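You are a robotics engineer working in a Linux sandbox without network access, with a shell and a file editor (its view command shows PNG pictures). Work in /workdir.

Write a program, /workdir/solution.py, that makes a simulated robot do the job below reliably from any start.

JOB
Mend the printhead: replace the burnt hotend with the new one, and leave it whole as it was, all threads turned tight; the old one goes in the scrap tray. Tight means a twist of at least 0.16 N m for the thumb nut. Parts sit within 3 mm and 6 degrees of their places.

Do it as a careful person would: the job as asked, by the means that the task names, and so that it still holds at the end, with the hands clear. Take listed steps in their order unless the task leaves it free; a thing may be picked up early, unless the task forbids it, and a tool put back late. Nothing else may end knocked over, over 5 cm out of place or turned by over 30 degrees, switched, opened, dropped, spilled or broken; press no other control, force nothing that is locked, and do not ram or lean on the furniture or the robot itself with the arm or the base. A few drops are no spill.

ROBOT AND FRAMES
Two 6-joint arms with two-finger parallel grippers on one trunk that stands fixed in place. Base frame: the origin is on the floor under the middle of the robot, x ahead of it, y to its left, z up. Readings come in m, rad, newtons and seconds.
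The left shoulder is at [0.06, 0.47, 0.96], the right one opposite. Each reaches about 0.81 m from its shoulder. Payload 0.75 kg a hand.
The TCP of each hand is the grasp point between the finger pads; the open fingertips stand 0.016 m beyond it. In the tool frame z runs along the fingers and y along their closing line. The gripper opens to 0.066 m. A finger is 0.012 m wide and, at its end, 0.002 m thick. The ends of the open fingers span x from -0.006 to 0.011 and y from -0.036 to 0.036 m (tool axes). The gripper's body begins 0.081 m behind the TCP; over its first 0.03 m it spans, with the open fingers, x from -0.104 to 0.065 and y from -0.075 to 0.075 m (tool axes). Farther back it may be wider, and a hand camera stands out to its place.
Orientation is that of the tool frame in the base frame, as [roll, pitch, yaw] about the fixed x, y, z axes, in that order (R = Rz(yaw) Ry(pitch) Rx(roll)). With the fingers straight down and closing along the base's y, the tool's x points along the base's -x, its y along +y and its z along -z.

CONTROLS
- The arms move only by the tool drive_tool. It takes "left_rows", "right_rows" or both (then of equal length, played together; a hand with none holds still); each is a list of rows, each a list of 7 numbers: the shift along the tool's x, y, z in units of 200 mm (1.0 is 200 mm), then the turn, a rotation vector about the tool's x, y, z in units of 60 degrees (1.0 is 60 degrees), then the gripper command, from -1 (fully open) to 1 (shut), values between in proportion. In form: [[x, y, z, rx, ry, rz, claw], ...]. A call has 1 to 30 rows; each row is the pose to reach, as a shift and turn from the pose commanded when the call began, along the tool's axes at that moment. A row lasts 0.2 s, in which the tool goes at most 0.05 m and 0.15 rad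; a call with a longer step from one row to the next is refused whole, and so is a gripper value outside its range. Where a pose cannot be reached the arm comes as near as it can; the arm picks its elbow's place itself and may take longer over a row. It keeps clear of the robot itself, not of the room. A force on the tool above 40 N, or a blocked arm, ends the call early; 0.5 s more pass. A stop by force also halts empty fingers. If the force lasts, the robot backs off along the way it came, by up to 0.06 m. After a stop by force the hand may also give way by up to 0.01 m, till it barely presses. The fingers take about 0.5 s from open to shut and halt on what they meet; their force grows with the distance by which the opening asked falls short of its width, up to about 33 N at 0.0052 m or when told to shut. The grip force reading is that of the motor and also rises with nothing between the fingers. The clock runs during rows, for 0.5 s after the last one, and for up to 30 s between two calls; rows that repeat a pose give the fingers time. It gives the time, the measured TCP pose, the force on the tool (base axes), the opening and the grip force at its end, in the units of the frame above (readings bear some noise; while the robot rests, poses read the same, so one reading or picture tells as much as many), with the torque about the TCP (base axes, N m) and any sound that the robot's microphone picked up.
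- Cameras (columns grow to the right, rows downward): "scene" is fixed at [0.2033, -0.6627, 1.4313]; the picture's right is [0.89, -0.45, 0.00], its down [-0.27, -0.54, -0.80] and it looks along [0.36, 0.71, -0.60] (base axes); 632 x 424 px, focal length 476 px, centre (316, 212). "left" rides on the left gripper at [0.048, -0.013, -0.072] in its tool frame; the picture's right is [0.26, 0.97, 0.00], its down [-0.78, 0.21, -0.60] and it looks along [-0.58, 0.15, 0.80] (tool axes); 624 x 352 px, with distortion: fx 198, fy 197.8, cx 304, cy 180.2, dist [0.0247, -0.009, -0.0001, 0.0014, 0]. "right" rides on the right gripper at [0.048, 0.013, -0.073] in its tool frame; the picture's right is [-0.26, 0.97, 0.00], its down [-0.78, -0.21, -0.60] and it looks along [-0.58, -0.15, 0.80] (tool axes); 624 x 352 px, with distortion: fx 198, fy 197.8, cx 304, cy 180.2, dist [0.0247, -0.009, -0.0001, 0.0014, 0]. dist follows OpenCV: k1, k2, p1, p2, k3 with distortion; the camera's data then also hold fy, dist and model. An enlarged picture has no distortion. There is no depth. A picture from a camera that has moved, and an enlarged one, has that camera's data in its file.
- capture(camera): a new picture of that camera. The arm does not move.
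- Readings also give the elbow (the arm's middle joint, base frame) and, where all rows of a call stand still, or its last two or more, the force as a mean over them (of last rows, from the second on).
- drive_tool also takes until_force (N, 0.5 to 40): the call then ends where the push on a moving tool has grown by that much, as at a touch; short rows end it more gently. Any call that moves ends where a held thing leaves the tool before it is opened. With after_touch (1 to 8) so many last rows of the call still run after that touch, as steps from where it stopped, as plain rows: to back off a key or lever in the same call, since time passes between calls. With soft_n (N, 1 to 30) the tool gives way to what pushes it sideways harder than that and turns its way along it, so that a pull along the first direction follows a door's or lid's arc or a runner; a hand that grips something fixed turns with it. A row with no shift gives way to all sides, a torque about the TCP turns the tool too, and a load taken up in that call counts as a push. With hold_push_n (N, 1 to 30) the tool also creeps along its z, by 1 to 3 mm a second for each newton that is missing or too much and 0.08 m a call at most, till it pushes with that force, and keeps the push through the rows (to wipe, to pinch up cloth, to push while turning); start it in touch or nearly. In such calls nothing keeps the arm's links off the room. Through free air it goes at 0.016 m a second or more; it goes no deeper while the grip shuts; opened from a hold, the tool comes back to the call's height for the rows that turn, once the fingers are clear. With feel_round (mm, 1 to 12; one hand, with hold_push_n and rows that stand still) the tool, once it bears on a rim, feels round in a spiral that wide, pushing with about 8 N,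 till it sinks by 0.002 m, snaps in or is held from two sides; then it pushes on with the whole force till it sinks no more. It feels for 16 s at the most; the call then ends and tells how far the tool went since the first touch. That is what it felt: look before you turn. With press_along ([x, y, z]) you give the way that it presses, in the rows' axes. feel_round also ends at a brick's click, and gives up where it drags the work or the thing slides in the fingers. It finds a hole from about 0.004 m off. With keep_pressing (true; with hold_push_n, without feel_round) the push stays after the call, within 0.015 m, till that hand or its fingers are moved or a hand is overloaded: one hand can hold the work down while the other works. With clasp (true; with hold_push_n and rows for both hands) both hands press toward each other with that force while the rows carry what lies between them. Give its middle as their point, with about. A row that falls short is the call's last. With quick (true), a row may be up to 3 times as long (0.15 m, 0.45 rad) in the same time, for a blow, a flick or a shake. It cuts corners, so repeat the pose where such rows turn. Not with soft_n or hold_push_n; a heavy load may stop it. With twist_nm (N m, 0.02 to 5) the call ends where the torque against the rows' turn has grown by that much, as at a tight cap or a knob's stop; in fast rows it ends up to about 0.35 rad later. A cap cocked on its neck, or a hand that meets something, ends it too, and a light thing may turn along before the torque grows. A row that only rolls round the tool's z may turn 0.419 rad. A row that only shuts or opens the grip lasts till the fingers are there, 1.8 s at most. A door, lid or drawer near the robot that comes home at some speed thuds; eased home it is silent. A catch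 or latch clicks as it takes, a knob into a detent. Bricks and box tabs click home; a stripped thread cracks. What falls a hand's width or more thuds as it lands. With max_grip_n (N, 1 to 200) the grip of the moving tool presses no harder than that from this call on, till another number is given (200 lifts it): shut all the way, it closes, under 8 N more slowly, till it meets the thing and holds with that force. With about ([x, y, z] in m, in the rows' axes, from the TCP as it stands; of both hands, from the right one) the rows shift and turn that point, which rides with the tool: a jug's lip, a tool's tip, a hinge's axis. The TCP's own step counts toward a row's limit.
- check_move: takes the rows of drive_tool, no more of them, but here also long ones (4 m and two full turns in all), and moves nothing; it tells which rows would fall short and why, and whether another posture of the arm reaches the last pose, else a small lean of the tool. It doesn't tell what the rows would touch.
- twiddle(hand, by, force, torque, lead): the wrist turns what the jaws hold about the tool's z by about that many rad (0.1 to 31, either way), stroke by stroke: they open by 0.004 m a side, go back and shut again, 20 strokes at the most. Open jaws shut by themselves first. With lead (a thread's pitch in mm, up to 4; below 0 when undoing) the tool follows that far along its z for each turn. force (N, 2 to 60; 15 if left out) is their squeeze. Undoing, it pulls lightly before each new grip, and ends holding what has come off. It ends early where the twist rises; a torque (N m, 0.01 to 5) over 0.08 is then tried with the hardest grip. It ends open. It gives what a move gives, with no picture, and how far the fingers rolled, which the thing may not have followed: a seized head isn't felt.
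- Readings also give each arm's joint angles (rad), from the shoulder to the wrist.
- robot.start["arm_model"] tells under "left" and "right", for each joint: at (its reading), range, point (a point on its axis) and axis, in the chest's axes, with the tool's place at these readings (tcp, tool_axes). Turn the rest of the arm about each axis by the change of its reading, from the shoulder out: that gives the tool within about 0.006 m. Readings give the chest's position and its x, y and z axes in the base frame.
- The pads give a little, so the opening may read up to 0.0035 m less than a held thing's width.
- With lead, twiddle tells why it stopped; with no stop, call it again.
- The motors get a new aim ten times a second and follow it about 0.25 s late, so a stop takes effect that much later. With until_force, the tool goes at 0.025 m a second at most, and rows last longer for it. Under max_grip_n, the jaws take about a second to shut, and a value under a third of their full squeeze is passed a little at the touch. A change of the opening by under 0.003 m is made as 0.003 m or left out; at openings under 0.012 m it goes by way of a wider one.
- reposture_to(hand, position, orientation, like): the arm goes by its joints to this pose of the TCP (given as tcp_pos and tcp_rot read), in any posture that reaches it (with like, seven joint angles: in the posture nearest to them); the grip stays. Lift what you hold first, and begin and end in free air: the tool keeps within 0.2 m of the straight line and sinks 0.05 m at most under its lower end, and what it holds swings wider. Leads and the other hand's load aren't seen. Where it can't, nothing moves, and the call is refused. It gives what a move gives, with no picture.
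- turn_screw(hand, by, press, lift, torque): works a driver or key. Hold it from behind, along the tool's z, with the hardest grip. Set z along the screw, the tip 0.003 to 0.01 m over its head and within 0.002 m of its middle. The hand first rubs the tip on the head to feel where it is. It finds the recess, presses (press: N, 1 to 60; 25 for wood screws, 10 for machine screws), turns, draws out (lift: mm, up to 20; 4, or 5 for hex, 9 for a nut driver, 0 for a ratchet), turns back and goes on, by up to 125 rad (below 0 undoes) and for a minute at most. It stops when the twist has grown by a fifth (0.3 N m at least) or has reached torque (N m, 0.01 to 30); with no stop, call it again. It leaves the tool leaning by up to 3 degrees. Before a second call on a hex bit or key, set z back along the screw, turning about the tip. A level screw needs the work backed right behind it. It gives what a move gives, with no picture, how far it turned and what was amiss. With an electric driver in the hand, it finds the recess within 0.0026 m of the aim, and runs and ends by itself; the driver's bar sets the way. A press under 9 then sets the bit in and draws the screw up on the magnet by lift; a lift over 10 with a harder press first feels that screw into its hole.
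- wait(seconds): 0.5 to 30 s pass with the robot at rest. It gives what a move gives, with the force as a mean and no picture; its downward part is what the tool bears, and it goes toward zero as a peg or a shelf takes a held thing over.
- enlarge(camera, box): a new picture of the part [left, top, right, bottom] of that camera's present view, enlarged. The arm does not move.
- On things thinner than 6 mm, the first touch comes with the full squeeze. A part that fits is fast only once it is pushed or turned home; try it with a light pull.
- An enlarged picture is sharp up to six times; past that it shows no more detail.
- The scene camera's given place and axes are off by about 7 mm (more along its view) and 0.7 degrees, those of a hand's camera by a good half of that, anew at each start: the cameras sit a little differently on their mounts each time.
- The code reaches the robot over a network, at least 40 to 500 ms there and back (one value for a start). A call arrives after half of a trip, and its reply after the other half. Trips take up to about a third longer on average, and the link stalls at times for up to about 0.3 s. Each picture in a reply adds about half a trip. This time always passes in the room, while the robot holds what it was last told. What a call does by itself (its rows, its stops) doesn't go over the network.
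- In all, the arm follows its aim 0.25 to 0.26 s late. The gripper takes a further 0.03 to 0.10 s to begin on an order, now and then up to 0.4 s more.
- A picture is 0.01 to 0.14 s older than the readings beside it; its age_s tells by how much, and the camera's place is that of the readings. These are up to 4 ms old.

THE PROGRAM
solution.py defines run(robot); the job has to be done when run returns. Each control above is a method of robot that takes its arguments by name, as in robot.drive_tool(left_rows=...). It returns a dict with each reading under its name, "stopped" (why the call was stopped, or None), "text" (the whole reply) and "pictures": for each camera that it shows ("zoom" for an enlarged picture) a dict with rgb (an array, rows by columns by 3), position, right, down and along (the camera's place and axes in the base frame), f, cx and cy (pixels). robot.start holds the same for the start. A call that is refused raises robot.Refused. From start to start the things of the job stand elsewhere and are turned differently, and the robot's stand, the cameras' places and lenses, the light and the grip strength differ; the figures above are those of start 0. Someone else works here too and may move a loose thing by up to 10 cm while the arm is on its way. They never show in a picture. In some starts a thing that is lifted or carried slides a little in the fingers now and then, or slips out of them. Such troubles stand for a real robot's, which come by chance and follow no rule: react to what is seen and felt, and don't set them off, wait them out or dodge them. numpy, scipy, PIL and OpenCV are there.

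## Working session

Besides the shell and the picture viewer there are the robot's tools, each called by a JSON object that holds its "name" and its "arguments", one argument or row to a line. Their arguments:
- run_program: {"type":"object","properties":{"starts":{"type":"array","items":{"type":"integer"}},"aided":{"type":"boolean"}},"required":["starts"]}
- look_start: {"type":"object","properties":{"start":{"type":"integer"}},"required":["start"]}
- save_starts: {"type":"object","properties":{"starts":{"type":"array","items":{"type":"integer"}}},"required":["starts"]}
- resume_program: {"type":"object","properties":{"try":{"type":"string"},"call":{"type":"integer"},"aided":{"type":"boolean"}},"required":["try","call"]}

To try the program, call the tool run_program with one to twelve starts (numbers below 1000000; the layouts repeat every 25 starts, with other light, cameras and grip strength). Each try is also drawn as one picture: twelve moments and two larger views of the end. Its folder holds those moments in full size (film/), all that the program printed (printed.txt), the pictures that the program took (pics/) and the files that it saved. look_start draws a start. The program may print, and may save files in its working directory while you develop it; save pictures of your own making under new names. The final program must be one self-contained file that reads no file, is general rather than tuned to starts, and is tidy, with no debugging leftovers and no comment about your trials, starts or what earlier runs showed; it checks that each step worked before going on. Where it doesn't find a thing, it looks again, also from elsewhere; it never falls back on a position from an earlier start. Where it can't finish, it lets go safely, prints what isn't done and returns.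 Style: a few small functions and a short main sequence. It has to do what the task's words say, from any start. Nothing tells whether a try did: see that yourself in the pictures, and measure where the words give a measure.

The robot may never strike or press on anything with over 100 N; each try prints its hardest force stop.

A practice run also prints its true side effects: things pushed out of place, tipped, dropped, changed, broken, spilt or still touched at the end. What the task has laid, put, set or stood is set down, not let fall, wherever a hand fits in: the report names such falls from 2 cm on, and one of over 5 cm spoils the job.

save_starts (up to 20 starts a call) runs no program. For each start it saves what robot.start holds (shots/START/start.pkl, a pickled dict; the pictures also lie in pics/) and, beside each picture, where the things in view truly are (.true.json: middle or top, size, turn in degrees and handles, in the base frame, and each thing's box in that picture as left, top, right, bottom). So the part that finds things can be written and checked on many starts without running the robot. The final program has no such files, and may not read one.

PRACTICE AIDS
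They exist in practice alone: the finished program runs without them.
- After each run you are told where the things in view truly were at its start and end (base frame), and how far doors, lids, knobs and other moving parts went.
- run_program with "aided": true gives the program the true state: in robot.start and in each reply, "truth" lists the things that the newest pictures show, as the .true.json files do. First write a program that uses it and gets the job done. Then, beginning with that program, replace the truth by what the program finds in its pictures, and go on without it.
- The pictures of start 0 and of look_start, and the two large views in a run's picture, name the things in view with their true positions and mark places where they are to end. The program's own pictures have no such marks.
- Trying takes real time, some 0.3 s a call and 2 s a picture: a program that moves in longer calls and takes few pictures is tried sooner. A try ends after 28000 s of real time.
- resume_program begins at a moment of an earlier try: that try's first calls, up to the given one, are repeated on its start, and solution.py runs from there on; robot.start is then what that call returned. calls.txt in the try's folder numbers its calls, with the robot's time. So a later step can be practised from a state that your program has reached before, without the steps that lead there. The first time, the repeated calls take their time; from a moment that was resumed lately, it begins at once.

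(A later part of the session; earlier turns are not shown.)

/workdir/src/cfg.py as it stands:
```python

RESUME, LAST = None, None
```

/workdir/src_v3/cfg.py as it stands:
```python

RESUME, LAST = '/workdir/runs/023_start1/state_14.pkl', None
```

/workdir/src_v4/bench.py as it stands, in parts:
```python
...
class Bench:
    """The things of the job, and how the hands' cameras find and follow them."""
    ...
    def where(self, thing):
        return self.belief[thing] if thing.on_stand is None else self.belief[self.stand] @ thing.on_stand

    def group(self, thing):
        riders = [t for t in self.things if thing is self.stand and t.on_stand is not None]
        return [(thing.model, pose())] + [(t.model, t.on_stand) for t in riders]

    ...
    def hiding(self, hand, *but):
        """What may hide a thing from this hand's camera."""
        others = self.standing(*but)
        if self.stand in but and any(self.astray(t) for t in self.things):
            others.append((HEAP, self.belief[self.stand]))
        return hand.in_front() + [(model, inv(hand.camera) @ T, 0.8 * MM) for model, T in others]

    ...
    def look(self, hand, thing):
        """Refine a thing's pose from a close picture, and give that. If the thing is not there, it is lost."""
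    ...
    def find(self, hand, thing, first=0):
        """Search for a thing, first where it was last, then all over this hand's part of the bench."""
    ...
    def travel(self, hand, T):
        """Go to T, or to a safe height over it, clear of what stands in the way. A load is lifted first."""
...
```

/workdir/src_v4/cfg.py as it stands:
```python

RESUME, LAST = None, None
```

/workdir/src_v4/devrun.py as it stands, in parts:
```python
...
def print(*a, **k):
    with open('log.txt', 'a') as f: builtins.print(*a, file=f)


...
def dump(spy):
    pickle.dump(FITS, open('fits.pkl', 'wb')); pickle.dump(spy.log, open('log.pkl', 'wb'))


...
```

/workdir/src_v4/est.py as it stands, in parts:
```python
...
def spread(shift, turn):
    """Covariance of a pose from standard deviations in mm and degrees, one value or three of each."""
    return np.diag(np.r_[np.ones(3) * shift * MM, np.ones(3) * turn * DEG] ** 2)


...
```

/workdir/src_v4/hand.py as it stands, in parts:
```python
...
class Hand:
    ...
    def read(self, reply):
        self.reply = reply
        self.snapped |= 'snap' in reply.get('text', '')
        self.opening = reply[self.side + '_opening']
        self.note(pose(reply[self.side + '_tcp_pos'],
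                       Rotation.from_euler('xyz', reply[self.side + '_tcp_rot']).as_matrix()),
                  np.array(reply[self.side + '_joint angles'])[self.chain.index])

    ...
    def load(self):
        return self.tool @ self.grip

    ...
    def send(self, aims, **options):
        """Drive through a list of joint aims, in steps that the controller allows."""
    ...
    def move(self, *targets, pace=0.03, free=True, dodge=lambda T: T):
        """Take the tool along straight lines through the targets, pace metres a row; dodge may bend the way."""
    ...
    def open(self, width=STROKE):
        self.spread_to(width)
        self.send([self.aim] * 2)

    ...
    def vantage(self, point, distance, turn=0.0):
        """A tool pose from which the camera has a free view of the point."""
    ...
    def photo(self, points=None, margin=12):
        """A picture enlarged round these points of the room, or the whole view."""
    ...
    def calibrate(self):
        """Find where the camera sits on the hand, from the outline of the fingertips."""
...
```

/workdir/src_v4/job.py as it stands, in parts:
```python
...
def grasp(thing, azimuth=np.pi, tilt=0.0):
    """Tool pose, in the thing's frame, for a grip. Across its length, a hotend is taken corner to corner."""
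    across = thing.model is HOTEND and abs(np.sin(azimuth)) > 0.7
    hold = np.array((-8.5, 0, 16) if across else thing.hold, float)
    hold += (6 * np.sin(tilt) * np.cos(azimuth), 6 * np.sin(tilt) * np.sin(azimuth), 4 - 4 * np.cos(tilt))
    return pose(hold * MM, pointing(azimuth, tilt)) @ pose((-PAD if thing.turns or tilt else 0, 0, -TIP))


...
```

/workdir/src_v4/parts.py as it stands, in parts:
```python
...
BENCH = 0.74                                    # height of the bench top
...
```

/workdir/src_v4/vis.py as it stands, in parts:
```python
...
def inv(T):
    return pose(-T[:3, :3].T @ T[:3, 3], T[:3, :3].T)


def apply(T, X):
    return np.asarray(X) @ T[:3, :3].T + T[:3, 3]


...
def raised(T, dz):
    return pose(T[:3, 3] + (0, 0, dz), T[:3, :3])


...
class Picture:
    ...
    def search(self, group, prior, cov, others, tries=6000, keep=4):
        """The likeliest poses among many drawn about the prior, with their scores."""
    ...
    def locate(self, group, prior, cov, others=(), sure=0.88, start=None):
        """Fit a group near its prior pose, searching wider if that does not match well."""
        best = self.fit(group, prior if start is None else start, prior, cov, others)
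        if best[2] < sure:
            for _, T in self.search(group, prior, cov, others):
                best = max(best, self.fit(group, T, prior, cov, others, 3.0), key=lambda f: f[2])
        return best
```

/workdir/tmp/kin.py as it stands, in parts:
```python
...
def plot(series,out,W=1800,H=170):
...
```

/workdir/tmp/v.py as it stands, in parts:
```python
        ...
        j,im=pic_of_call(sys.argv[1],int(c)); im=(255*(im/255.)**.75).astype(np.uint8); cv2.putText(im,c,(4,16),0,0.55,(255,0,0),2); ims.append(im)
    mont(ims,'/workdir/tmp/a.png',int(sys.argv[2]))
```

```bash
cd /workdir; cat > tmp/ent.py <<'E'
import re,sys,glob
for d in sys.argv[1:]:
    L=open(d+'/log.txt').read().split('\n'); cur=None
    mv={int(l.split()[0]):l for l in open(d+'/moves.txt')}
    for i,l in enumerate(L):
        if l.startswith('> seat'): cur=l.split('left ')[1]; print(); print(d[-6:],f'{cur:12s}',end=' ')
        if 'first touch' in l: print('FEEL',end=' ')
        if l.startswith('> sight'):
            n=int(l.split()[3])
            k=max(m for m in mv if m<=n)
            if mv[k].split()[3]=='0':
                f=lambda s:re.sub(r'\s+',' ',re.search(r'mm (\[.*?\])',s).group(1))
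                print('pre',f(mv[k-1]) if k-1 in mv else '','dn',f(mv[k]),end=' ')
        if 'on stand' in l:
            v=[float(x) for x in re.search(r'\[(.*?)\]',l).group(1).split()]
            print('| at %.1f %.1f %.1f yaw %.1f'%(v[0],v[1],v[2],v[5]),end=' ')
E
python3 tmp/ent.py runs/025_start{2,3,4,5,6,7,8,9} | cut -c1-210
```

```text
start2 new hotend   | at 2.0 -5.5 68.7 yaw 0.0 | at 2.1 -0.9 21.0 yaw 0.2 pre [-0.4 -0.3 -1.5] dn [ 0.3 0.7 -0.2] | at 0.1 -0.5 6.9 yaw 0.1 
start2 air duct     | at 3.4 0.9 75.1 yaw 0.2 | at 0.6 -0.9 15.4 yaw 0.2 pre [-0.2 0.3 -0.1] dn [0.7 0.7 0.1] | at 0.1 -0.3 2.5 yaw 0.1 
start2 clamp plate  | at -0.0 -2.2 49.4 yaw -0.2 FEEL pre [ 0.9 -0.1 -0.4] dn [ 2.1 -0.2 4.3] | at 0.1 0.6 -0.1 yaw 0.1 
start2 fan          | at 2.7 -3.1 41.9 yaw -0.3 pre [-1.1 0.2 -0.6] dn [0.4 0.8 1.4] | at 0.3 -0.4 29.5 yaw 0.0 
start2 fan guard    | at -0.1 0.6 27.6 yaw -0.2 FEEL pre [-0.7 -0.6 -0.2] dn [ 0.9 -0.4 4.5] | at -0.2 0.6 0.1 yaw 0.0 
start2 thumb nut    | at 0.6 -0.1 21.1 yaw 0.2 pre [-0.3 0. -1.6] dn [1.1 0.7 0.5] | at 0.4 -0.1 6.1 yaw -0.1 
start2 thumb nut    | at 0.9 -1.4 17.3 yaw -0.1 FEEL pre [-0.3 -0.9 -0.1] dn [ 0.9 -1.7 5.7] | at 0.7 0.2 5.5 yaw 0.1 
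start3 new hotend   | at 2.6 -2.2 74.5 yaw -0.1 | at 1.9 1.3 21.0 yaw 0.2 FEEL pre [0.1 0.2 0.6] dn [1.1 0.4 4.2] | at -0.1 0.4 2.7 yaw 0.5 
start3 air duct     | at 3.9 2.6 79.0 yaw -0.1 | at 0.1 -1.7 11.2 yaw 0.1 FEEL pre [ 0.2 -0.1 -0.2] dn [ 1.4 -0.6 6.5] | at 0.3 -0.1 1.8 yaw -0.1 
start3 clamp plate  | at -0.2 1.1 49.3 yaw -0.1 FEEL pre [ 0.4 -0.1 1.1] dn [1.5 1. 4.6] | at 0.2 0.5 0.1 yaw 0.1 
start3 fan          | at -0.0 0.0 39.1 yaw 0.2 FEEL pre [ 1.2 -0. -0.3] dn [ 1.8 -0.2 4.5] | at -0.2 0.0 0.1 yaw -0.1 
start3 fan guard    | at -0.1 1.8 26.6 yaw 0.5 pre [-0.8 0.5 -0.3] dn [-1.4 0.9 -0.4] | at -0.2 -0.7 12.6 yaw 0.2 
start3 thumb nut    | at 0.8 1.6 19.3 yaw 0.1 pre [-0. -0.3 -1.2] dn [ 0.1 -0.2 1.8] | at 0.9 0.3 6.6 yaw 0.1 
start3 thumb nut    | at 2.5 2.9 20.8 yaw -0.1 pre [ 0.1 0.1 -0.1] dn [-0.4 0.6 0.6] | at 0.5 0.3 5.5 yaw -0.1 
start4 new hotend   | at 0.3 -4.0 77.0 yaw -0.0 | at 0.7 -0.9 20.2 yaw -0.1 pre [-1.9 -0. -0.1] dn [ 1. 0.1 -0.1] | at -0.5 -0.1 7.5 yaw -0.0 
start4 air duct     | at -1.1 -0.1 77.1 yaw -0.2 | at 0.8 -0.6 12.5 yaw 0.2 pre [ 0.5 -0.8 -0.9] dn [ 1.1 -0.3 1.4] | at -0.1 -0.2 3.0 yaw 0.2 
start4 clamp plate  | at -0.3 -1.5 50.2 yaw -0.2 pre [ 0.4 0.4 -0.4] dn [ 1. -0.1 1.1] | at -0.3 -0.1 37.1 yaw -0.1 
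start4 fan          | at -3.6 -2.4 42.0 yaw -0.1 pre [1.6 1. 0.2] dn [ 1.1 -0.9 1.8] | at 0.8 0.2 29.8 yaw 0.1 
start4 fan guard    | at -1.3 -2.3 26.5 yaw -0.1 pre [1.3 0.1 1. ] dn [ 1.1 -0.3 0.4] | at 0.3 -0.3 13.1 yaw -0.1 
start4 thumb nut    | at -0.3 -2.1 17.6 yaw -0.0 pre [ 1.4 -0.1 0.9] dn [ 0.7 -0. 0.9] | at 0.3 -0.2 6.5 yaw -0.2 
start4 thumb nut    | at 0.7 0.7 18.9 yaw -0.6 pre [ 0.6 -0.6 1.1] dn [ 1. -1. 0.5] | at 1.4 0.2 5.8 yaw -0.1 
start5 new hotend   | at 1.7 -4.9 65.4 yaw 0.0 | at 1.7 0.9 21.4 yaw -0.2 FEEL pre [-0.9 0.1 -2.4] dn [ 1.5 -0.6 4.7] | at -0.5 0.5 -0.4 yaw -0.2 
start5 air duct     | at 1.3 0.7 73.6 yaw 0.5 | at -0.6 -0.3 14.0 yaw 0.2 pre [-0.8 0.8 -0.4] dn [-0. 1.2 1.3] | at 0.1 -0.2 2.6 yaw 0.3 
start5 clamp plate  | at -0.1 -1.5 50.3 yaw 0.1 pre [-0.8 0.7 -0. ] dn [ 0.5 0.9 -0.8] | at 0.2 0.2 35.5 yaw 0.2 
start5 fan          | at -1.4 -1.3 41.2 yaw -0.2 pre [0.1 0.5 0.1] dn [ 0.4 0.3 -0.2] | at 0.6 0.1 27.7 yaw 0.1 
start5 fan guard    | at 2.5 0.3 26.1 yaw -0.3 FEEL pre [ 0. -0.4 -0.2] dn [-0.1 0.6 2.2] | at -0.2 0.4 0.0 yaw 0.0 
start5 thumb nut    | at 0.5 -1.1 19.8 yaw -0.5 FEEL pre [-0.3 -0.4 -1.7] dn [ 0.6 -0.2 5.6] | at 0.9 0.3 6.1 yaw 0.1 
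start5 thumb nut    | at -0.4 -2.0 18.4 yaw 0.3 FEEL pre [ 1.3 0.5 -0. ] dn [2.5 1.9 5.2] | at 0.9 0.2 5.2 yaw -1.4 
start6 new hotend   | at 0.6 -4.4 76.4 yaw -0.3 | at 2.0 4.4 23.0 yaw 0.1 pre [-0.7 -0.7 -0.1] dn [-0.7 -0.5 -0.2] | at -0.5 -0.2 7.0 yaw -0.0 
start6 air duct     | at -1.3 0.4 71.5 yaw 0.0 | at -0.5 0.4 13.6 yaw -0.0 FEEL pre [ 0.6 -0.8 1.2] dn [ 1.1 -0.2 5.8] | at 0.1 0.1 0.3 yaw -0.0 
start6 clamp plate  | at -1.8 -0.7 51.2 yaw 0.2 FEEL pre [ 0.2 -0.5 0.2] dn [0.7 0.3 4.4] | at 0.4 0.3 0.3 yaw 0.6 
start6 fan          | at -3.4 1.1 39.0 yaw 0.1 pre [-0.3 0.7 0.6] dn [ 0.4 -1.5 0.5] | at 0.3 0.5 28.8 yaw -0.0 
start6 fan guard    | at -0.9 -0.3 26.6 yaw 0.2 FEEL pre [ 0.4 0. -0. ] dn [ 0.8 -0.6 4.5] | at 0.2 -0.1 0.2 yaw -0.2 
start6 thumb nut    | at -1.9 -0.2 17.5 yaw 0.2 FEEL pre [-0.3 -0.5 -1.1] dn [ 2. -0.3 5.2] | at 0.6 0.5 5.2 yaw 0.1 
start6 thumb nut    | at 3.6 3.1 19.5 yaw -0.1 FEEL pre [1.7 0.2 1.3] dn [ 1.6 -0.4 6.2] | at 4.2 14.9 5.7 yaw 0.1 
start7 new hotend   | at 2.4 -5.2 75.7 yaw -0.5 | at 0.9 -0.8 18.6 yaw 0.1 pre [-0.6 -0.8 0.1] dn [ 0.1 -0.1 -0.2] | at 0.2 -0.2 7.3 yaw 0.1 
start7 air duct     | at 2.4 -1.7 73.1 yaw -0.0 | at 0.3 1.2 11.9 yaw 0.1 pre [ 0.4 -1.3 1.1] dn [0.4 0. 1.4] | at -0.1 -0.2 3.3 yaw 0.1 
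start7 clamp plate  | at -4.8 -1.9 50.6 yaw 0.4 pre [-0.6 0.9 -0. ] dn [ 0.6 -0.3 -2.3] | at 0.1 -0.4 34.3 yaw 0.0 
start7 fan          | at -1.0 -3.4 42.5 yaw 0.2 pre [-0.1 -0.3 0.9] dn [ 0.5 -0.2 -0.7] | at 0.1 -0.3 27.6 yaw 0.0 
start7 fan guard    | at -0.9 -0.1 25.9 yaw 0.1 pre [ 0. 1.2 -2.6] dn [ 1. -0.5 1.8] | at 0.0 0.5 15.3 yaw -0.0 
start7 thumb nut    | at -0.3 -0.7 21.1 yaw 0.3 FEEL pre [ 0.1 -0.4 -0.5] dn [ 1.8 -0.5 5.4] | at -2.7 13.6 6.8 yaw 1.9 
start8 new hotend   | at 1.1 -0.6 73.0 yaw -0.1 | at 1.5 1.9 19.6 yaw 0.0 pre [-0.8 -1.1 -0.2] dn [-0.5 -0.2 -1. ] | at -0.1 0.6 6.4 yaw 0.0 
start8 air duct     | at -1.9 2.0 75.0 yaw 0.2 | at 0.2 2.0 12.1 yaw 0.1 FEEL pre [ 0.3 -0.2 -0. ] dn [1.7 0.5 5.9] | at 0.4 0.2 1.4 yaw 0.1 
start8 clamp plate  | at 1.1 0.2 52.2 yaw -0.5 FEEL pre [ 0.3 0.4 -1.5] dn [ 2.1 -0.8 4.8] | at 4.8 9.7 36.2 yaw -0.1 
start8 fan          | at 0.6 1.7 41.0 yaw 0.1 FEEL pre [ 0. -0.8 0.7] dn [ 1.7 -0. 5. ] | at 8.3 -0.8 31.7 yaw 0.5 pre  dn [-3.2 -4.9 -8.5] | at 11.0 -4.7 31.4 yaw 1.0 FEEL pre [-1.4 -3.5 -2.9] dn [ 2.8 -2.1 3.
start8 fan          
start8 fan          | at 1.6 2.3 33.9 yaw 0.1 FEEL pre [2. 0.7 3.8] dn [1. 0.7 3.7] 
start8 fan          | at -0.5 6.8 48.5 yaw -0.1 
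start8 fan          
start8 fan          
start9 new hotend   | at 4.5 -2.3 75.5 yaw 0.2 | at -0.7 -2.4 20.3 yaw 0.0 pre [ 1.4 -0.8 -0. ] dn [ 0.3 0.4 -0.8] | at -0.4 -0.3 6.4 yaw -0.0 
start9 air duct     | at 0.3 0.2 76.8 yaw -0.3 | at 1.0 0.8 16.9 yaw 0.1 pre [-0.6 -0.6 -0.1] dn [-0. 0.3 0. ] | at -0.1 -0.4 1.7 yaw 0.4 
start9 clamp plate  | at -5.0 -1.6 49.5 yaw 0.3 FEEL pre [ 0.3 1.4 -1.2] dn [1.1 0.7 4.6] | at -0.3 0.3 1.4 yaw 0.1 
start9 fan          | at 2.0 -0.2 42.1 yaw -0.1 FEEL pre [0. 0.8 0.7] dn [ 0.4 -0.1 3.6] | at 0.1 0.3 0.0 yaw 0.5 
start9 fan guard    | at 1.5 -0.1 29.4 yaw 0.2 FEEL pre [ 1. -0.5 1.3] dn [ 0.9 -0.6 3.5] | at -0.3 0.1 0.1 yaw -0.4 
start9 thumb nut    | at 13.8 12.7 13.0 yaw -13.4 FEEL pre [-2.9 -2.4 1.9] dn [ 3. -0. 3.6] | at 3.0 18.4 -2.7 yaw -1.9 
start9 thumb nut    | at 0.4 0.6 19.6 yaw 0.1 FEEL pre [-0.6 0.2 -1.1] dn [ 0.5 -0.1 4.1] | at 1.1 1.0 -0.7 yaw -0.0 
```

```bash
cd /workdir; cat > src/x13.py <<'E'


def main(robot):
    bench = Bench(robot); hand = bench.left
    bench.travel(hand, hand.vantage(np.r_[0.56, 0.52, BENCH], 0.28)); hand.calibrate()
    bench.find(hand, bench.stand)
    bench.travel(hand, raised(bench.where(bench.guard) @ grasp(bench.guard), 0.045)); bench.look(hand, bench.stand)
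    hand.move(raised(bench.where(bench.guard) @ grasp(bench.guard), 0.032)); bench.look(hand, bench.stand)
    out = []
    for j, step, n, pics in [(0, 1e-3, 10, True), (2, 2.5e-3, 10, True), (1, 4e-3, 9, False), (4, 2e-3, 8, False)]:
        for way in [-1] * n + [1] * (2 * n - (n // 2 if j == 1 else 0)) + [-1] * (n // 2 if j == 1 else n):
            a = hand.aim.copy(); a[j] += way * step
            hand.send([a] * 2)
            q1 = hand.q.copy(); T = None
            if pics:
                pic = hand.photo(np.vstack([apply(bench.belief[bench.stand] @ A, m.corners) for m, A in bench.group(bench.stand)]))
                S = bench.belief[bench.stand]
                prior = inv(hand.camera) @ S
                T, c, m = pic.locate(bench.group(bench.stand), prior, spread(1.5, 0.3), bench.hiding(hand, bench.stand))
                T = (apply(hand.camera @ T, (0, 0, 0.08)) - apply(S, (0, 0, 0.08)), m)
            out.append((j, hand.aim.copy(), q1, hand.q.copy(), T, hand.reply['left_wrist_force'], hand.reply['left_wrist_torque'], hand.reply['left_joint angles']))
    pickle.dump(out, open('out.pkl', 'wb'))
    builtins.print('DONE', robot.n, robot.time)
E
./b.sh src/devrun.py src/cfg.py src/x13.py
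```

```text
(no output)
```

{"name": "run_program", "arguments": {
  "starts": [6,7],
  "aided": true
}}

```text
start 6: the program ran to its end; ended at 198 s after 228 calls; force stops 0; side effects: none; picture: runs/026_start6/film.png
truly, at the start (base frame, m): print head stand middle [0.501, 0.302, 0.782], turned -84.0 degrees; new hotend middle [0.653, 0.049, 0.76], turned 92.0 degrees; clamp plate middle [0.5, 0.312, 0.788], turned -84.0 degrees; heat sink fan middle [0.5, 0.312, 0.799], turned -84.0 degrees; fan guard middle [0.5, 0.312, 0.811], turned -84.0 degrees; air duct middle [0.495, 0.35, 0.776], turned -84.0 degrees; thumb nut middle [0.522, 0.294, 0.821], turned -84.0 degrees; thumb nut middle [0.478, 0.329, 0.821], turned -84.0 degrees; scrap tray top [0.651, -0.333, 0.752], turned -90.0 degrees; print head board middle [0.582, -0.138, 0.744], turned -90.0 degrees
truly, at the end (base frame, m): print head stand middle [0.501, 0.302, 0.782], turned -84.0 degrees; new hotend middle [0.653, 0.049, 0.76], turned 92.0 degrees; clamp plate middle [0.5, 0.312, 0.788], turned -84.0 degrees; heat sink fan middle [0.5, 0.312, 0.799], turned -84.0 degrees; fan guard middle [0.5, 0.312, 0.811], turned -84.0 degrees; air duct middle [0.495, 0.35, 0.776], turned -84.0 degrees; thumb nut middle [0.522, 0.294, 0.821], turned -84.0 degrees; thumb nut middle [0.478, 0.329, 0.821], turned -84.0 degrees; burnt hotend middle [0.499, 0.319, 0.772], turned 60.0 degrees; scrap tray top [0.651, -0.333, 0.752], turned -90.0 degrees; print head board middle [0.582, -0.138, 0.744], turned -90.0 degrees
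DONE 228 197.8

start 7: the program ran to its end; ended at 233 s after 228 calls; force stops 0; side effects: none; picture: runs/026_start7/film.png
truly, at the start (base frame, m): print head stand middle [0.578, 0.309, 0.782], turned -109.0 degrees; new hotend middle [0.667, 0.101, 0.76], turned 92.0 degrees; clamp plate middle [0.581, 0.319, 0.788], turned -109.0 degrees; heat sink fan middle [0.581, 0.319, 0.799], turned -109.0 degrees; fan guard middle [0.581, 0.319, 0.811], turned -109.0 degrees; air duct middle [0.594, 0.356, 0.776], turned -109.0 degrees; thumb nut middle [0.594, 0.293, 0.821], turned -109.0 degrees; thumb nut middle [0.569, 0.344, 0.821], turned -109.0 degrees; scrap tray top [0.665, -0.281, 0.752], turned -90.0 degrees; print head board middle [0.596, -0.086, 0.744], turned -90.0 degrees
truly, at the end (base frame, m): print head stand middle [0.578, 0.309, 0.782], turned -109.0 degrees; new hotend middle [0.667, 0.101, 0.76], turned 92.0 degrees; clamp plate middle [0.581, 0.319, 0.788], turned -109.0 degrees; heat sink fan middle [0.581, 0.319, 0.799], turned -109.0 degrees; fan guard middle [0.581, 0.319, 0.811], turned -109.0 degrees; air duct middle [0.594, 0.356, 0.776], turned -109.0 degrees; thumb nut middle [0.594, 0.293, 0.821], turned -109.0 degrees; thumb nut middle [0.569, 0.344, 0.821], turned -109.0 degrees; burnt hotend middle [0.583, 0.325, 0.772], turned 96.0 degrees; scrap tray top [0.665, -0.281, 0.752], turned -90.0 degrees; print head board middle [0.596, -0.086, 0.744], turned -90.0 degrees; drop off tray middle [0.958, 0.52, 0.77], turned -90.0 degrees
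DONE 228 232.5
```

```bash
cd /workdir; cat > tmp/x13.py <<'E'
import pickle, numpy as np, cv2
import matplotlib; matplotlib.use('Agg')
import matplotlib.pyplot as plt
fig,ax=plt.subplots(4,4,figsize=(18,13))
for r,s in enumerate((6,7)):
    out=pickle.load(open(f'runs/026_start{s}/out.pkl','rb'))
    for c,j in enumerate((0,2,1,4)):
        o=[x for x in out if x[0]==j]
        a=np.array([x[1] for x in o]); q=np.array([x[2] for x in o]); q2=np.array([x[3] for x in o])
        ax[2*r,c].plot((a[:,j]-q[0,j])*1e3,(q[:,j]-q[0,j])*1e3,'.-'); ax[2*r,c].plot((a[:,j]-q[0,j])*1e3,(q2[:,j]-q[0,j])*1e3,'r.'); ax[2*r,c].set_title(f'{s} joint {j}'); ax[2*r,c].grid()
        if o[0][4] is not None:
            d=np.array([x[4][0] for x in o])*1e3
            for k in range(3): ax[2*r+1,c].plot(d[:,k],'.-',label='xyz'[k])
            ax[2*r+1,c].plot((q[:,j]-q[0,j])*1e2,'k--')
        else:
            for k in range(6):
                if k!=j: ax[2*r+1,c].plot((q[:,k]-q[0,k])*1e3,'.-',label=str(k))
        ax[2*r+1,c].legend(); ax[2*r+1,c].grid()
plt.tight_layout(); plt.savefig('tmp/a.png',dpi=75)
E
python3 tmp/x13.py
```

```text
Traceback (most recent call last):
  File "/workdir/tmp/x13.py", line 2, in <module>
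    import matplotlib; matplotlib.use('Agg')
    ^^^^^^^^^^^^^^^^^
ModuleNotFoundError: No module named 'matplotlib'
```

```bash
cd /workdir; cat > tmp/x13.py <<'E'
import pickle, numpy as np
np.set_printoptions(precision=1,suppress=True,linewidth=250)
for r,s in enumerate((6,7)):
    out=pickle.load(open(f'runs/026_start{s}/out.pkl','rb'))
    for c,j in enumerate((0,2,1,4)):
        o=[x for x in out if x[0]==j]
        a=np.array([x[1] for x in o]); q=np.array([x[2] for x in o]); q2=np.array([x[3] for x in o])
        f=lambda v:' '.join('%5.1f'%x for x in v)
        print(s,'joint',j); print(' aim',f((a[:,j]-q[0,j])*1e3)); print(' q  ',f((q[:,j]-q[0,j])*1e3))
        if o[0][4] is not None:
            print(' q2 ',f((q2[:,j]-q[0,j])*1e3))
            d=np.array([x[4][0] for x in o])*1e3
            for k in range(3): print(' '+'xyz'[k]+'  ',f(d[:,k]))
        print(' others range',np.ptp(q,axis=0)*1e3)
E
python3 tmp/x13.py
```

```text
6 joint 0
 aim  -2.5  -3.5  -4.5  -5.5  -6.5  -7.5  -8.5  -9.5 -10.5 -11.5 -10.5  -9.5  -8.5  -7.5  -6.5  -5.5  -4.5  -3.5  -2.5  -1.5  -0.5   0.5   1.5   2.5   3.5   4.5   5.5   6.5   7.5   8.5   7.5   6.5   5.5   4.5   3.5   2.5   1.5   0.5  -0.5  -1.5
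 q     0.0  -0.2  -2.1  -3.4  -3.8  -6.5  -6.7  -6.8  -7.3  -7.5  -7.9  -7.7  -7.8  -7.7  -7.9  -7.4  -7.1  -5.2  -5.1  -3.9  -3.7  -1.9  -0.9  -0.6  -0.5  -0.1   2.1   2.8   4.8   4.3   5.3   5.6   5.4   5.3   5.1   5.1   4.5   4.2   3.9   1.6
 q2   -3.0  -3.2  -3.7  -5.2  -5.6  -7.7  -7.9  -8.1  -9.1  -9.3  -9.8  -9.4  -9.5  -9.3  -9.7  -9.1  -8.9  -7.7  -7.5  -5.7  -5.4  -3.6  -2.2  -2.0  -1.8  -1.4   0.4   0.6   2.1   2.4   3.0   3.2   3.7   3.1   2.9   2.7   2.5   2.7   2.6   0.7
 x     0.2   0.2   0.3   0.1   0.2   0.0   0.0   0.0  -0.1  -0.1  -0.1   0.2   0.2   0.1   0.1   0.1   0.1  -0.0   0.0   0.1   0.1   0.2  -0.0  -0.1  -0.1  -0.1  -0.0   0.0   0.0   0.1   0.0   0.0   0.2   0.3   0.3   0.3   0.3   0.2   0.1   0.1
 y     0.1   0.1  -0.2  -0.2  -0.1  -0.1  -0.2  -0.1  -0.1  -0.1  -0.0  -0.3  -0.2  -0.3  -0.0  -0.4  -0.4  -0.0   0.0  -0.2  -0.2  -0.3  -0.2  -0.2  -0.2  -0.2  -0.2  -0.3  -0.2  -0.2  -0.2  -0.2  -0.3  -0.2  -0.2  -0.1  -0.1  -0.2  -0.3  -0.1
 z     0.1   0.0   0.1  -0.0   0.0  -0.1  -0.0  -0.0  -0.1  -0.1  -0.1  -0.2  -0.1  -0.2   0.1  -0.3  -0.3  -0.0  -0.1   0.1   0.1   0.1   0.3   0.3   0.3   0.2   0.1   0.1   0.3   0.3   0.3   0.3   0.5   0.2   0.2   0.3   0.3   0.3   0.3   0.4
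 others range [13.5  2.5 13.1  4.9 12.3 10. ]
6 joint 2
 aim  -1.1  -3.6  -6.1  -8.6 -11.1 -13.6 -16.1 -18.6 -21.1 -23.6 -21.1 -18.6 -16.1 -13.6 -11.1  -8.6  -6.1  -3.6  -1.1   1.4   3.9   6.4   8.9  11.4  13.9  16.4  18.9  21.4  23.9  26.4  23.9  21.4  18.9  16.4  13.9  11.4   8.9   6.4   3.9   1.4
 q     0.0   0.2   0.1  -6.7  -7.1 -10.1 -10.0 -17.1 -19.5 -21.2 -23.4 -19.9 -15.4 -14.2 -12.7 -11.3 -10.1  -9.5  -5.1  -5.5   3.9   5.4   8.0  11.8  14.5  14.0  18.6  22.8  23.9  23.6  23.6  23.4  20.9  19.3  16.9  17.3  12.5   5.9   5.8   1.2
 q2   -4.9  -4.6  -4.9  -9.6 -10.5 -12.9 -14.1 -20.8 -22.6 -23.6 -24.6 -25.2 -18.4 -17.6 -16.3 -14.7 -13.1 -12.8  -7.5  -6.4  -0.2   1.1   3.9   8.7  11.6  10.5  15.7  19.5  20.1  20.8  20.7  19.1  17.5  15.8  13.9  13.6   8.7   3.6   2.1  -3.4
 x     0.4   0.3   0.2   0.1   0.1   0.2   0.3  -0.0  -0.0   0.0   0.1   0.1   0.2   0.2   0.2   0.2  -0.1  -0.1   0.0  -0.0   0.3   0.2   0.2   0.1  -0.1   0.2   0.1   0.2   0.3   0.1   0.1   0.1   0.1   0.1   0.3   0.3   0.2   0.1   0.1   0.4
 y    -0.2  -0.2  -0.2  -0.1  -0.1  -0.1  -0.2  -0.1  -0.1  -0.0  -0.1  -0.1  -0.2  -0.2  -0.2  -0.1  -0.1  -0.2  -0.1  -0.0   0.1  -0.1   0.0  -0.2   0.0  -0.3  -0.1  -0.3  -0.2  -0.2  -0.2  -0.3   0.2   0.0  -0.3  -0.2  -0.2   0.1   0.1  -0.3
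 z     0.1   0.2   0.1   0.4   0.3   0.2   0.3   0.2   0.2  -0.0  -0.1   0.2   0.2   0.1   0.3   0.3   0.3   0.2   0.2   0.1   0.4   0.0   0.3   0.3   0.3   0.1   0.4   0.2   0.2   0.3   0.2   0.3   0.3   0.3   0.3   0.3   0.3   0.3   0.1  -0.1
 others range [ 4.5  2.7 47.2  9.6 13.3 11.1]
6 joint 1
 aim -11.9 -15.9 -19.9 -23.9 -27.9 -31.9 -35.9 -39.9 -43.9 -39.9 -35.9 -31.9 -27.9 -23.9 -19.9 -15.9 -11.9  -7.9  -3.9   0.1   4.1   8.1  12.1   8.1   4.1   0.1  -3.9
 q     0.0   0.1   0.6  -2.1  -2.6  -2.2  -2.7  -8.8  -9.2  -9.4 -10.5 -11.4 -11.1  -9.7 -11.1 -11.4 -11.1 -10.9  -9.9 -10.6  -5.8  -2.6   6.8   7.0   6.6   6.3   7.4
 others range [ 2.5 18.9  9.1  4.9 13.1  9.5]
6 joint 4
 aim  -5.3  -7.3  -9.3 -11.3 -13.3 -15.3 -17.3 -19.3 -17.3 -15.3 -13.3 -11.3  -9.3  -7.3  -5.3  -3.3  -1.3   0.7   2.7   4.7   6.7   8.7  10.7  12.7  10.7   8.7   6.7   4.7   2.7   0.7  -1.3  -3.3
 q     0.0   0.0   0.7  -7.3  -6.9  -6.4  -7.2  -9.6  -9.1  -8.9  -8.9  -9.0  -9.7 -10.1 -10.9  -4.0  -3.7  -2.7  -3.1   8.3   8.3   8.2   8.5   8.2   7.9   7.9   8.5   8.8   9.2   7.9   6.1   5.9
 others range [ 2.1  3.5  5.6  4.  20.   5. ]
7 joint 0
 aim   0.6  -0.4  -1.4  -2.4  -3.4  -4.4  -5.4  -6.4  -7.4  -8.4  -7.4  -6.4  -5.4  -4.4  -3.4  -2.4  -1.4  -0.4   0.6   1.6   2.6   3.6   4.6   5.6   6.6   7.6   8.6   9.6  10.6  11.6  10.6   9.6   8.6   7.6   6.6   5.6   4.6   3.6   2.6   1.6
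 q     0.0   0.3   0.3   0.2   0.1  -0.7  -1.8  -2.2  -3.7  -4.7  -4.9  -4.8  -4.8  -4.7  -4.7  -4.3  -4.0  -3.0  -1.5  -0.5  -0.2   0.9   1.1   1.5   2.7   4.2   4.5   6.7   7.8  10.2  10.4  10.6  10.5  10.4   9.5   9.1   8.3   8.2   6.7   5.7
 q2   -1.4  -0.6  -0.7  -0.9  -0.8  -1.8  -2.9  -3.3  -4.7  -5.5  -5.5  -5.6  -5.4  -5.2  -5.0  -5.0  -4.7  -3.2  -2.0  -1.0  -0.7   0.4   0.6   0.9   1.6   4.1   4.3   5.6   7.5   9.8  10.1  10.2  10.1   9.9   8.9   8.5   7.6   6.9   6.0   5.2
 x    -0.2  -0.2  -0.2  -0.2  -0.2  -0.2  -0.3  -0.3  -0.1  -0.3  -0.2  -0.3  -0.3  -0.6  -0.5  -0.4  -0.4  -0.4  -0.3  -0.3  -0.4  -0.4  -0.3  -0.2  -0.3  -0.6  -0.6  -0.5  -0.4  -0.8  -0.7  -0.8  -0.8  -0.7  -0.7  -0.5  -0.5  -0.5  -0.6  -0.4
 y     0.1  -0.1  -0.0  -0.0  -0.1  -0.0  -0.2  -0.1   0.1  -0.1  -0.2  -0.1  -0.1  -0.1  -0.2   0.0  -0.0  -0.2  -0.1  -0.1  -0.1  -0.0   0.0   0.0   0.1  -0.1  -0.0   0.2  -0.0  -0.1  -0.0  -0.1   0.0   0.0  -0.0   0.1   0.1   0.4   0.3   0.0
 z     0.0   0.0  -0.0   0.1   0.1   0.1   0.1   0.1   0.1   0.3   0.3   0.3   0.3   0.0   0.1  -0.1  -0.1  -0.0   0.1   0.1   0.2   0.2   0.1   0.2   0.2   0.0   0.1  -0.0   0.1   0.0   0.1   0.1   0.1   0.1   0.1   0.1   0.1   0.1   0.2   0.1
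 others range [15.5  4.4 13.   0.3 10.1  5.1]
7 joint 2
 aim   5.7   3.2   0.7  -1.8  -4.3  -6.8  -9.3 -11.8 -14.3 -16.8 -14.3 -11.8  -9.3  -6.8  -4.3  -1.8   0.7   3.2   5.7   8.2  10.7  13.2  15.7  18.2  20.7  23.2  25.7  28.2  30.7  33.2  30.7  28.2  25.7  23.2  20.7  18.2  15.7  13.2  10.7   8.2
 q     0.0   0.1   0.5   2.6   0.2  -5.7  -6.9 -13.4 -15.1 -15.3 -16.9 -15.1 -14.2 -13.0 -10.7  -9.9  -6.9   2.5   4.9   6.3   8.6   8.6  11.8  11.0  10.6  12.8  14.0  16.8  18.3  24.3  27.8  27.4  27.1  25.3  25.0  17.8  10.7  11.6  11.9   3.4
 q2    8.1   9.5  10.1   9.9   9.7   3.3  -1.2  -5.1  -7.4  -7.9  -8.7  -8.1  -6.7  -6.1  -1.9  -1.2   1.1   7.6  13.7  13.5  17.0  16.7  19.4  18.9  19.6  17.4  18.1  24.8  26.3  35.3  36.5  37.1  36.5  35.5  32.6  23.1  19.9  18.6  18.9  11.3
 x    -0.4  -0.5  -0.4  -0.5  -0.5  -0.6  -0.4  -0.4  -0.4  -0.3  -0.0  -0.2  -0.3  -0.3  -0.4  -0.5  -0.4  -0.2  -0.5  -0.4  -0.5  -0.4  -0.7  -0.7  -0.6  -0.4  -0.4  -0.5  -0.5  -0.6  -0.6  -0.6  -0.7  -0.7  -0.4  -0.5  -0.5  -0.5  -0.6  -0.5
 y     0.0   0.3   0.2   0.3   0.1   0.3  -0.1   0.2   0.0   0.1   0.0   0.1   0.1   0.1   0.1   0.1   0.1  -0.0   0.0   0.2   0.3   0.2   0.2   0.2   0.3   0.0   0.1   0.0   0.0   0.3   0.3   0.2   0.2   0.2   0.2   0.1   0.3  -0.0   0.0   0.1
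 z     0.1   0.3   0.2   0.3  -0.0   0.0   0.1   0.2   0.2   0.2   0.0   0.0   0.1   0.0   0.1   0.2   0.1   0.2   0.1   0.5   0.0   0.1  -0.0   0.0   0.1   0.1   0.1   0.2   0.2   0.0   0.0   0.1   0.1   0.1   0.2   0.1  -0.0   0.1   0.1   0.1
 others range [ 5.7  4.7 44.7  6.5 12.   6. ]
7 joint 1
 aim -16.2 -20.2 -24.2 -28.2 -32.2 -36.2 -40.2 -44.2 -48.2 -44.2 -40.2 -36.2 -32.2 -28.2 -24.2 -20.2 -16.2 -12.2  -8.2  -4.2  -0.2   3.8   7.8   3.8  -0.2  -4.2  -8.2
 q     0.0  -0.8  -1.2  -0.3  -0.2  -0.3  -1.4  -0.9  -3.1  -4.1  -5.1  -5.6  -4.9  -5.7  -5.3  -6.0  -4.8  -5.1  -4.1  -4.3  -4.0  -2.3   7.1   7.2   6.2   7.4   7.4
 others range [ 2.3 13.4 14.   7.1 14.5  5.7]
7 joint 4
 aim -12.0 -14.0 -16.0 -18.0 -20.0 -22.0 -24.0 -26.0 -24.0 -22.0 -20.0 -18.0 -16.0 -14.0 -12.0 -10.0  -8.0  -6.0  -4.0  -2.0  -0.0   2.0   4.0   6.0   4.0   2.0  -0.0  -2.0  -4.0  -6.0  -8.0 -10.0
 q     0.0  -3.1  -3.1 -15.0 -16.5 -13.6 -14.9 -13.3 -11.8 -14.5 -13.4 -14.1 -14.9 -13.0  -8.0  -7.4  -7.2  -8.1  -9.3  -9.9   7.4   5.2   6.4   6.3   6.3   7.3   8.4   8.6   2.1   2.3   2.6  -3.8
 others range [ 1.5  2.3 11.9  6.  25.1  5.8]
```

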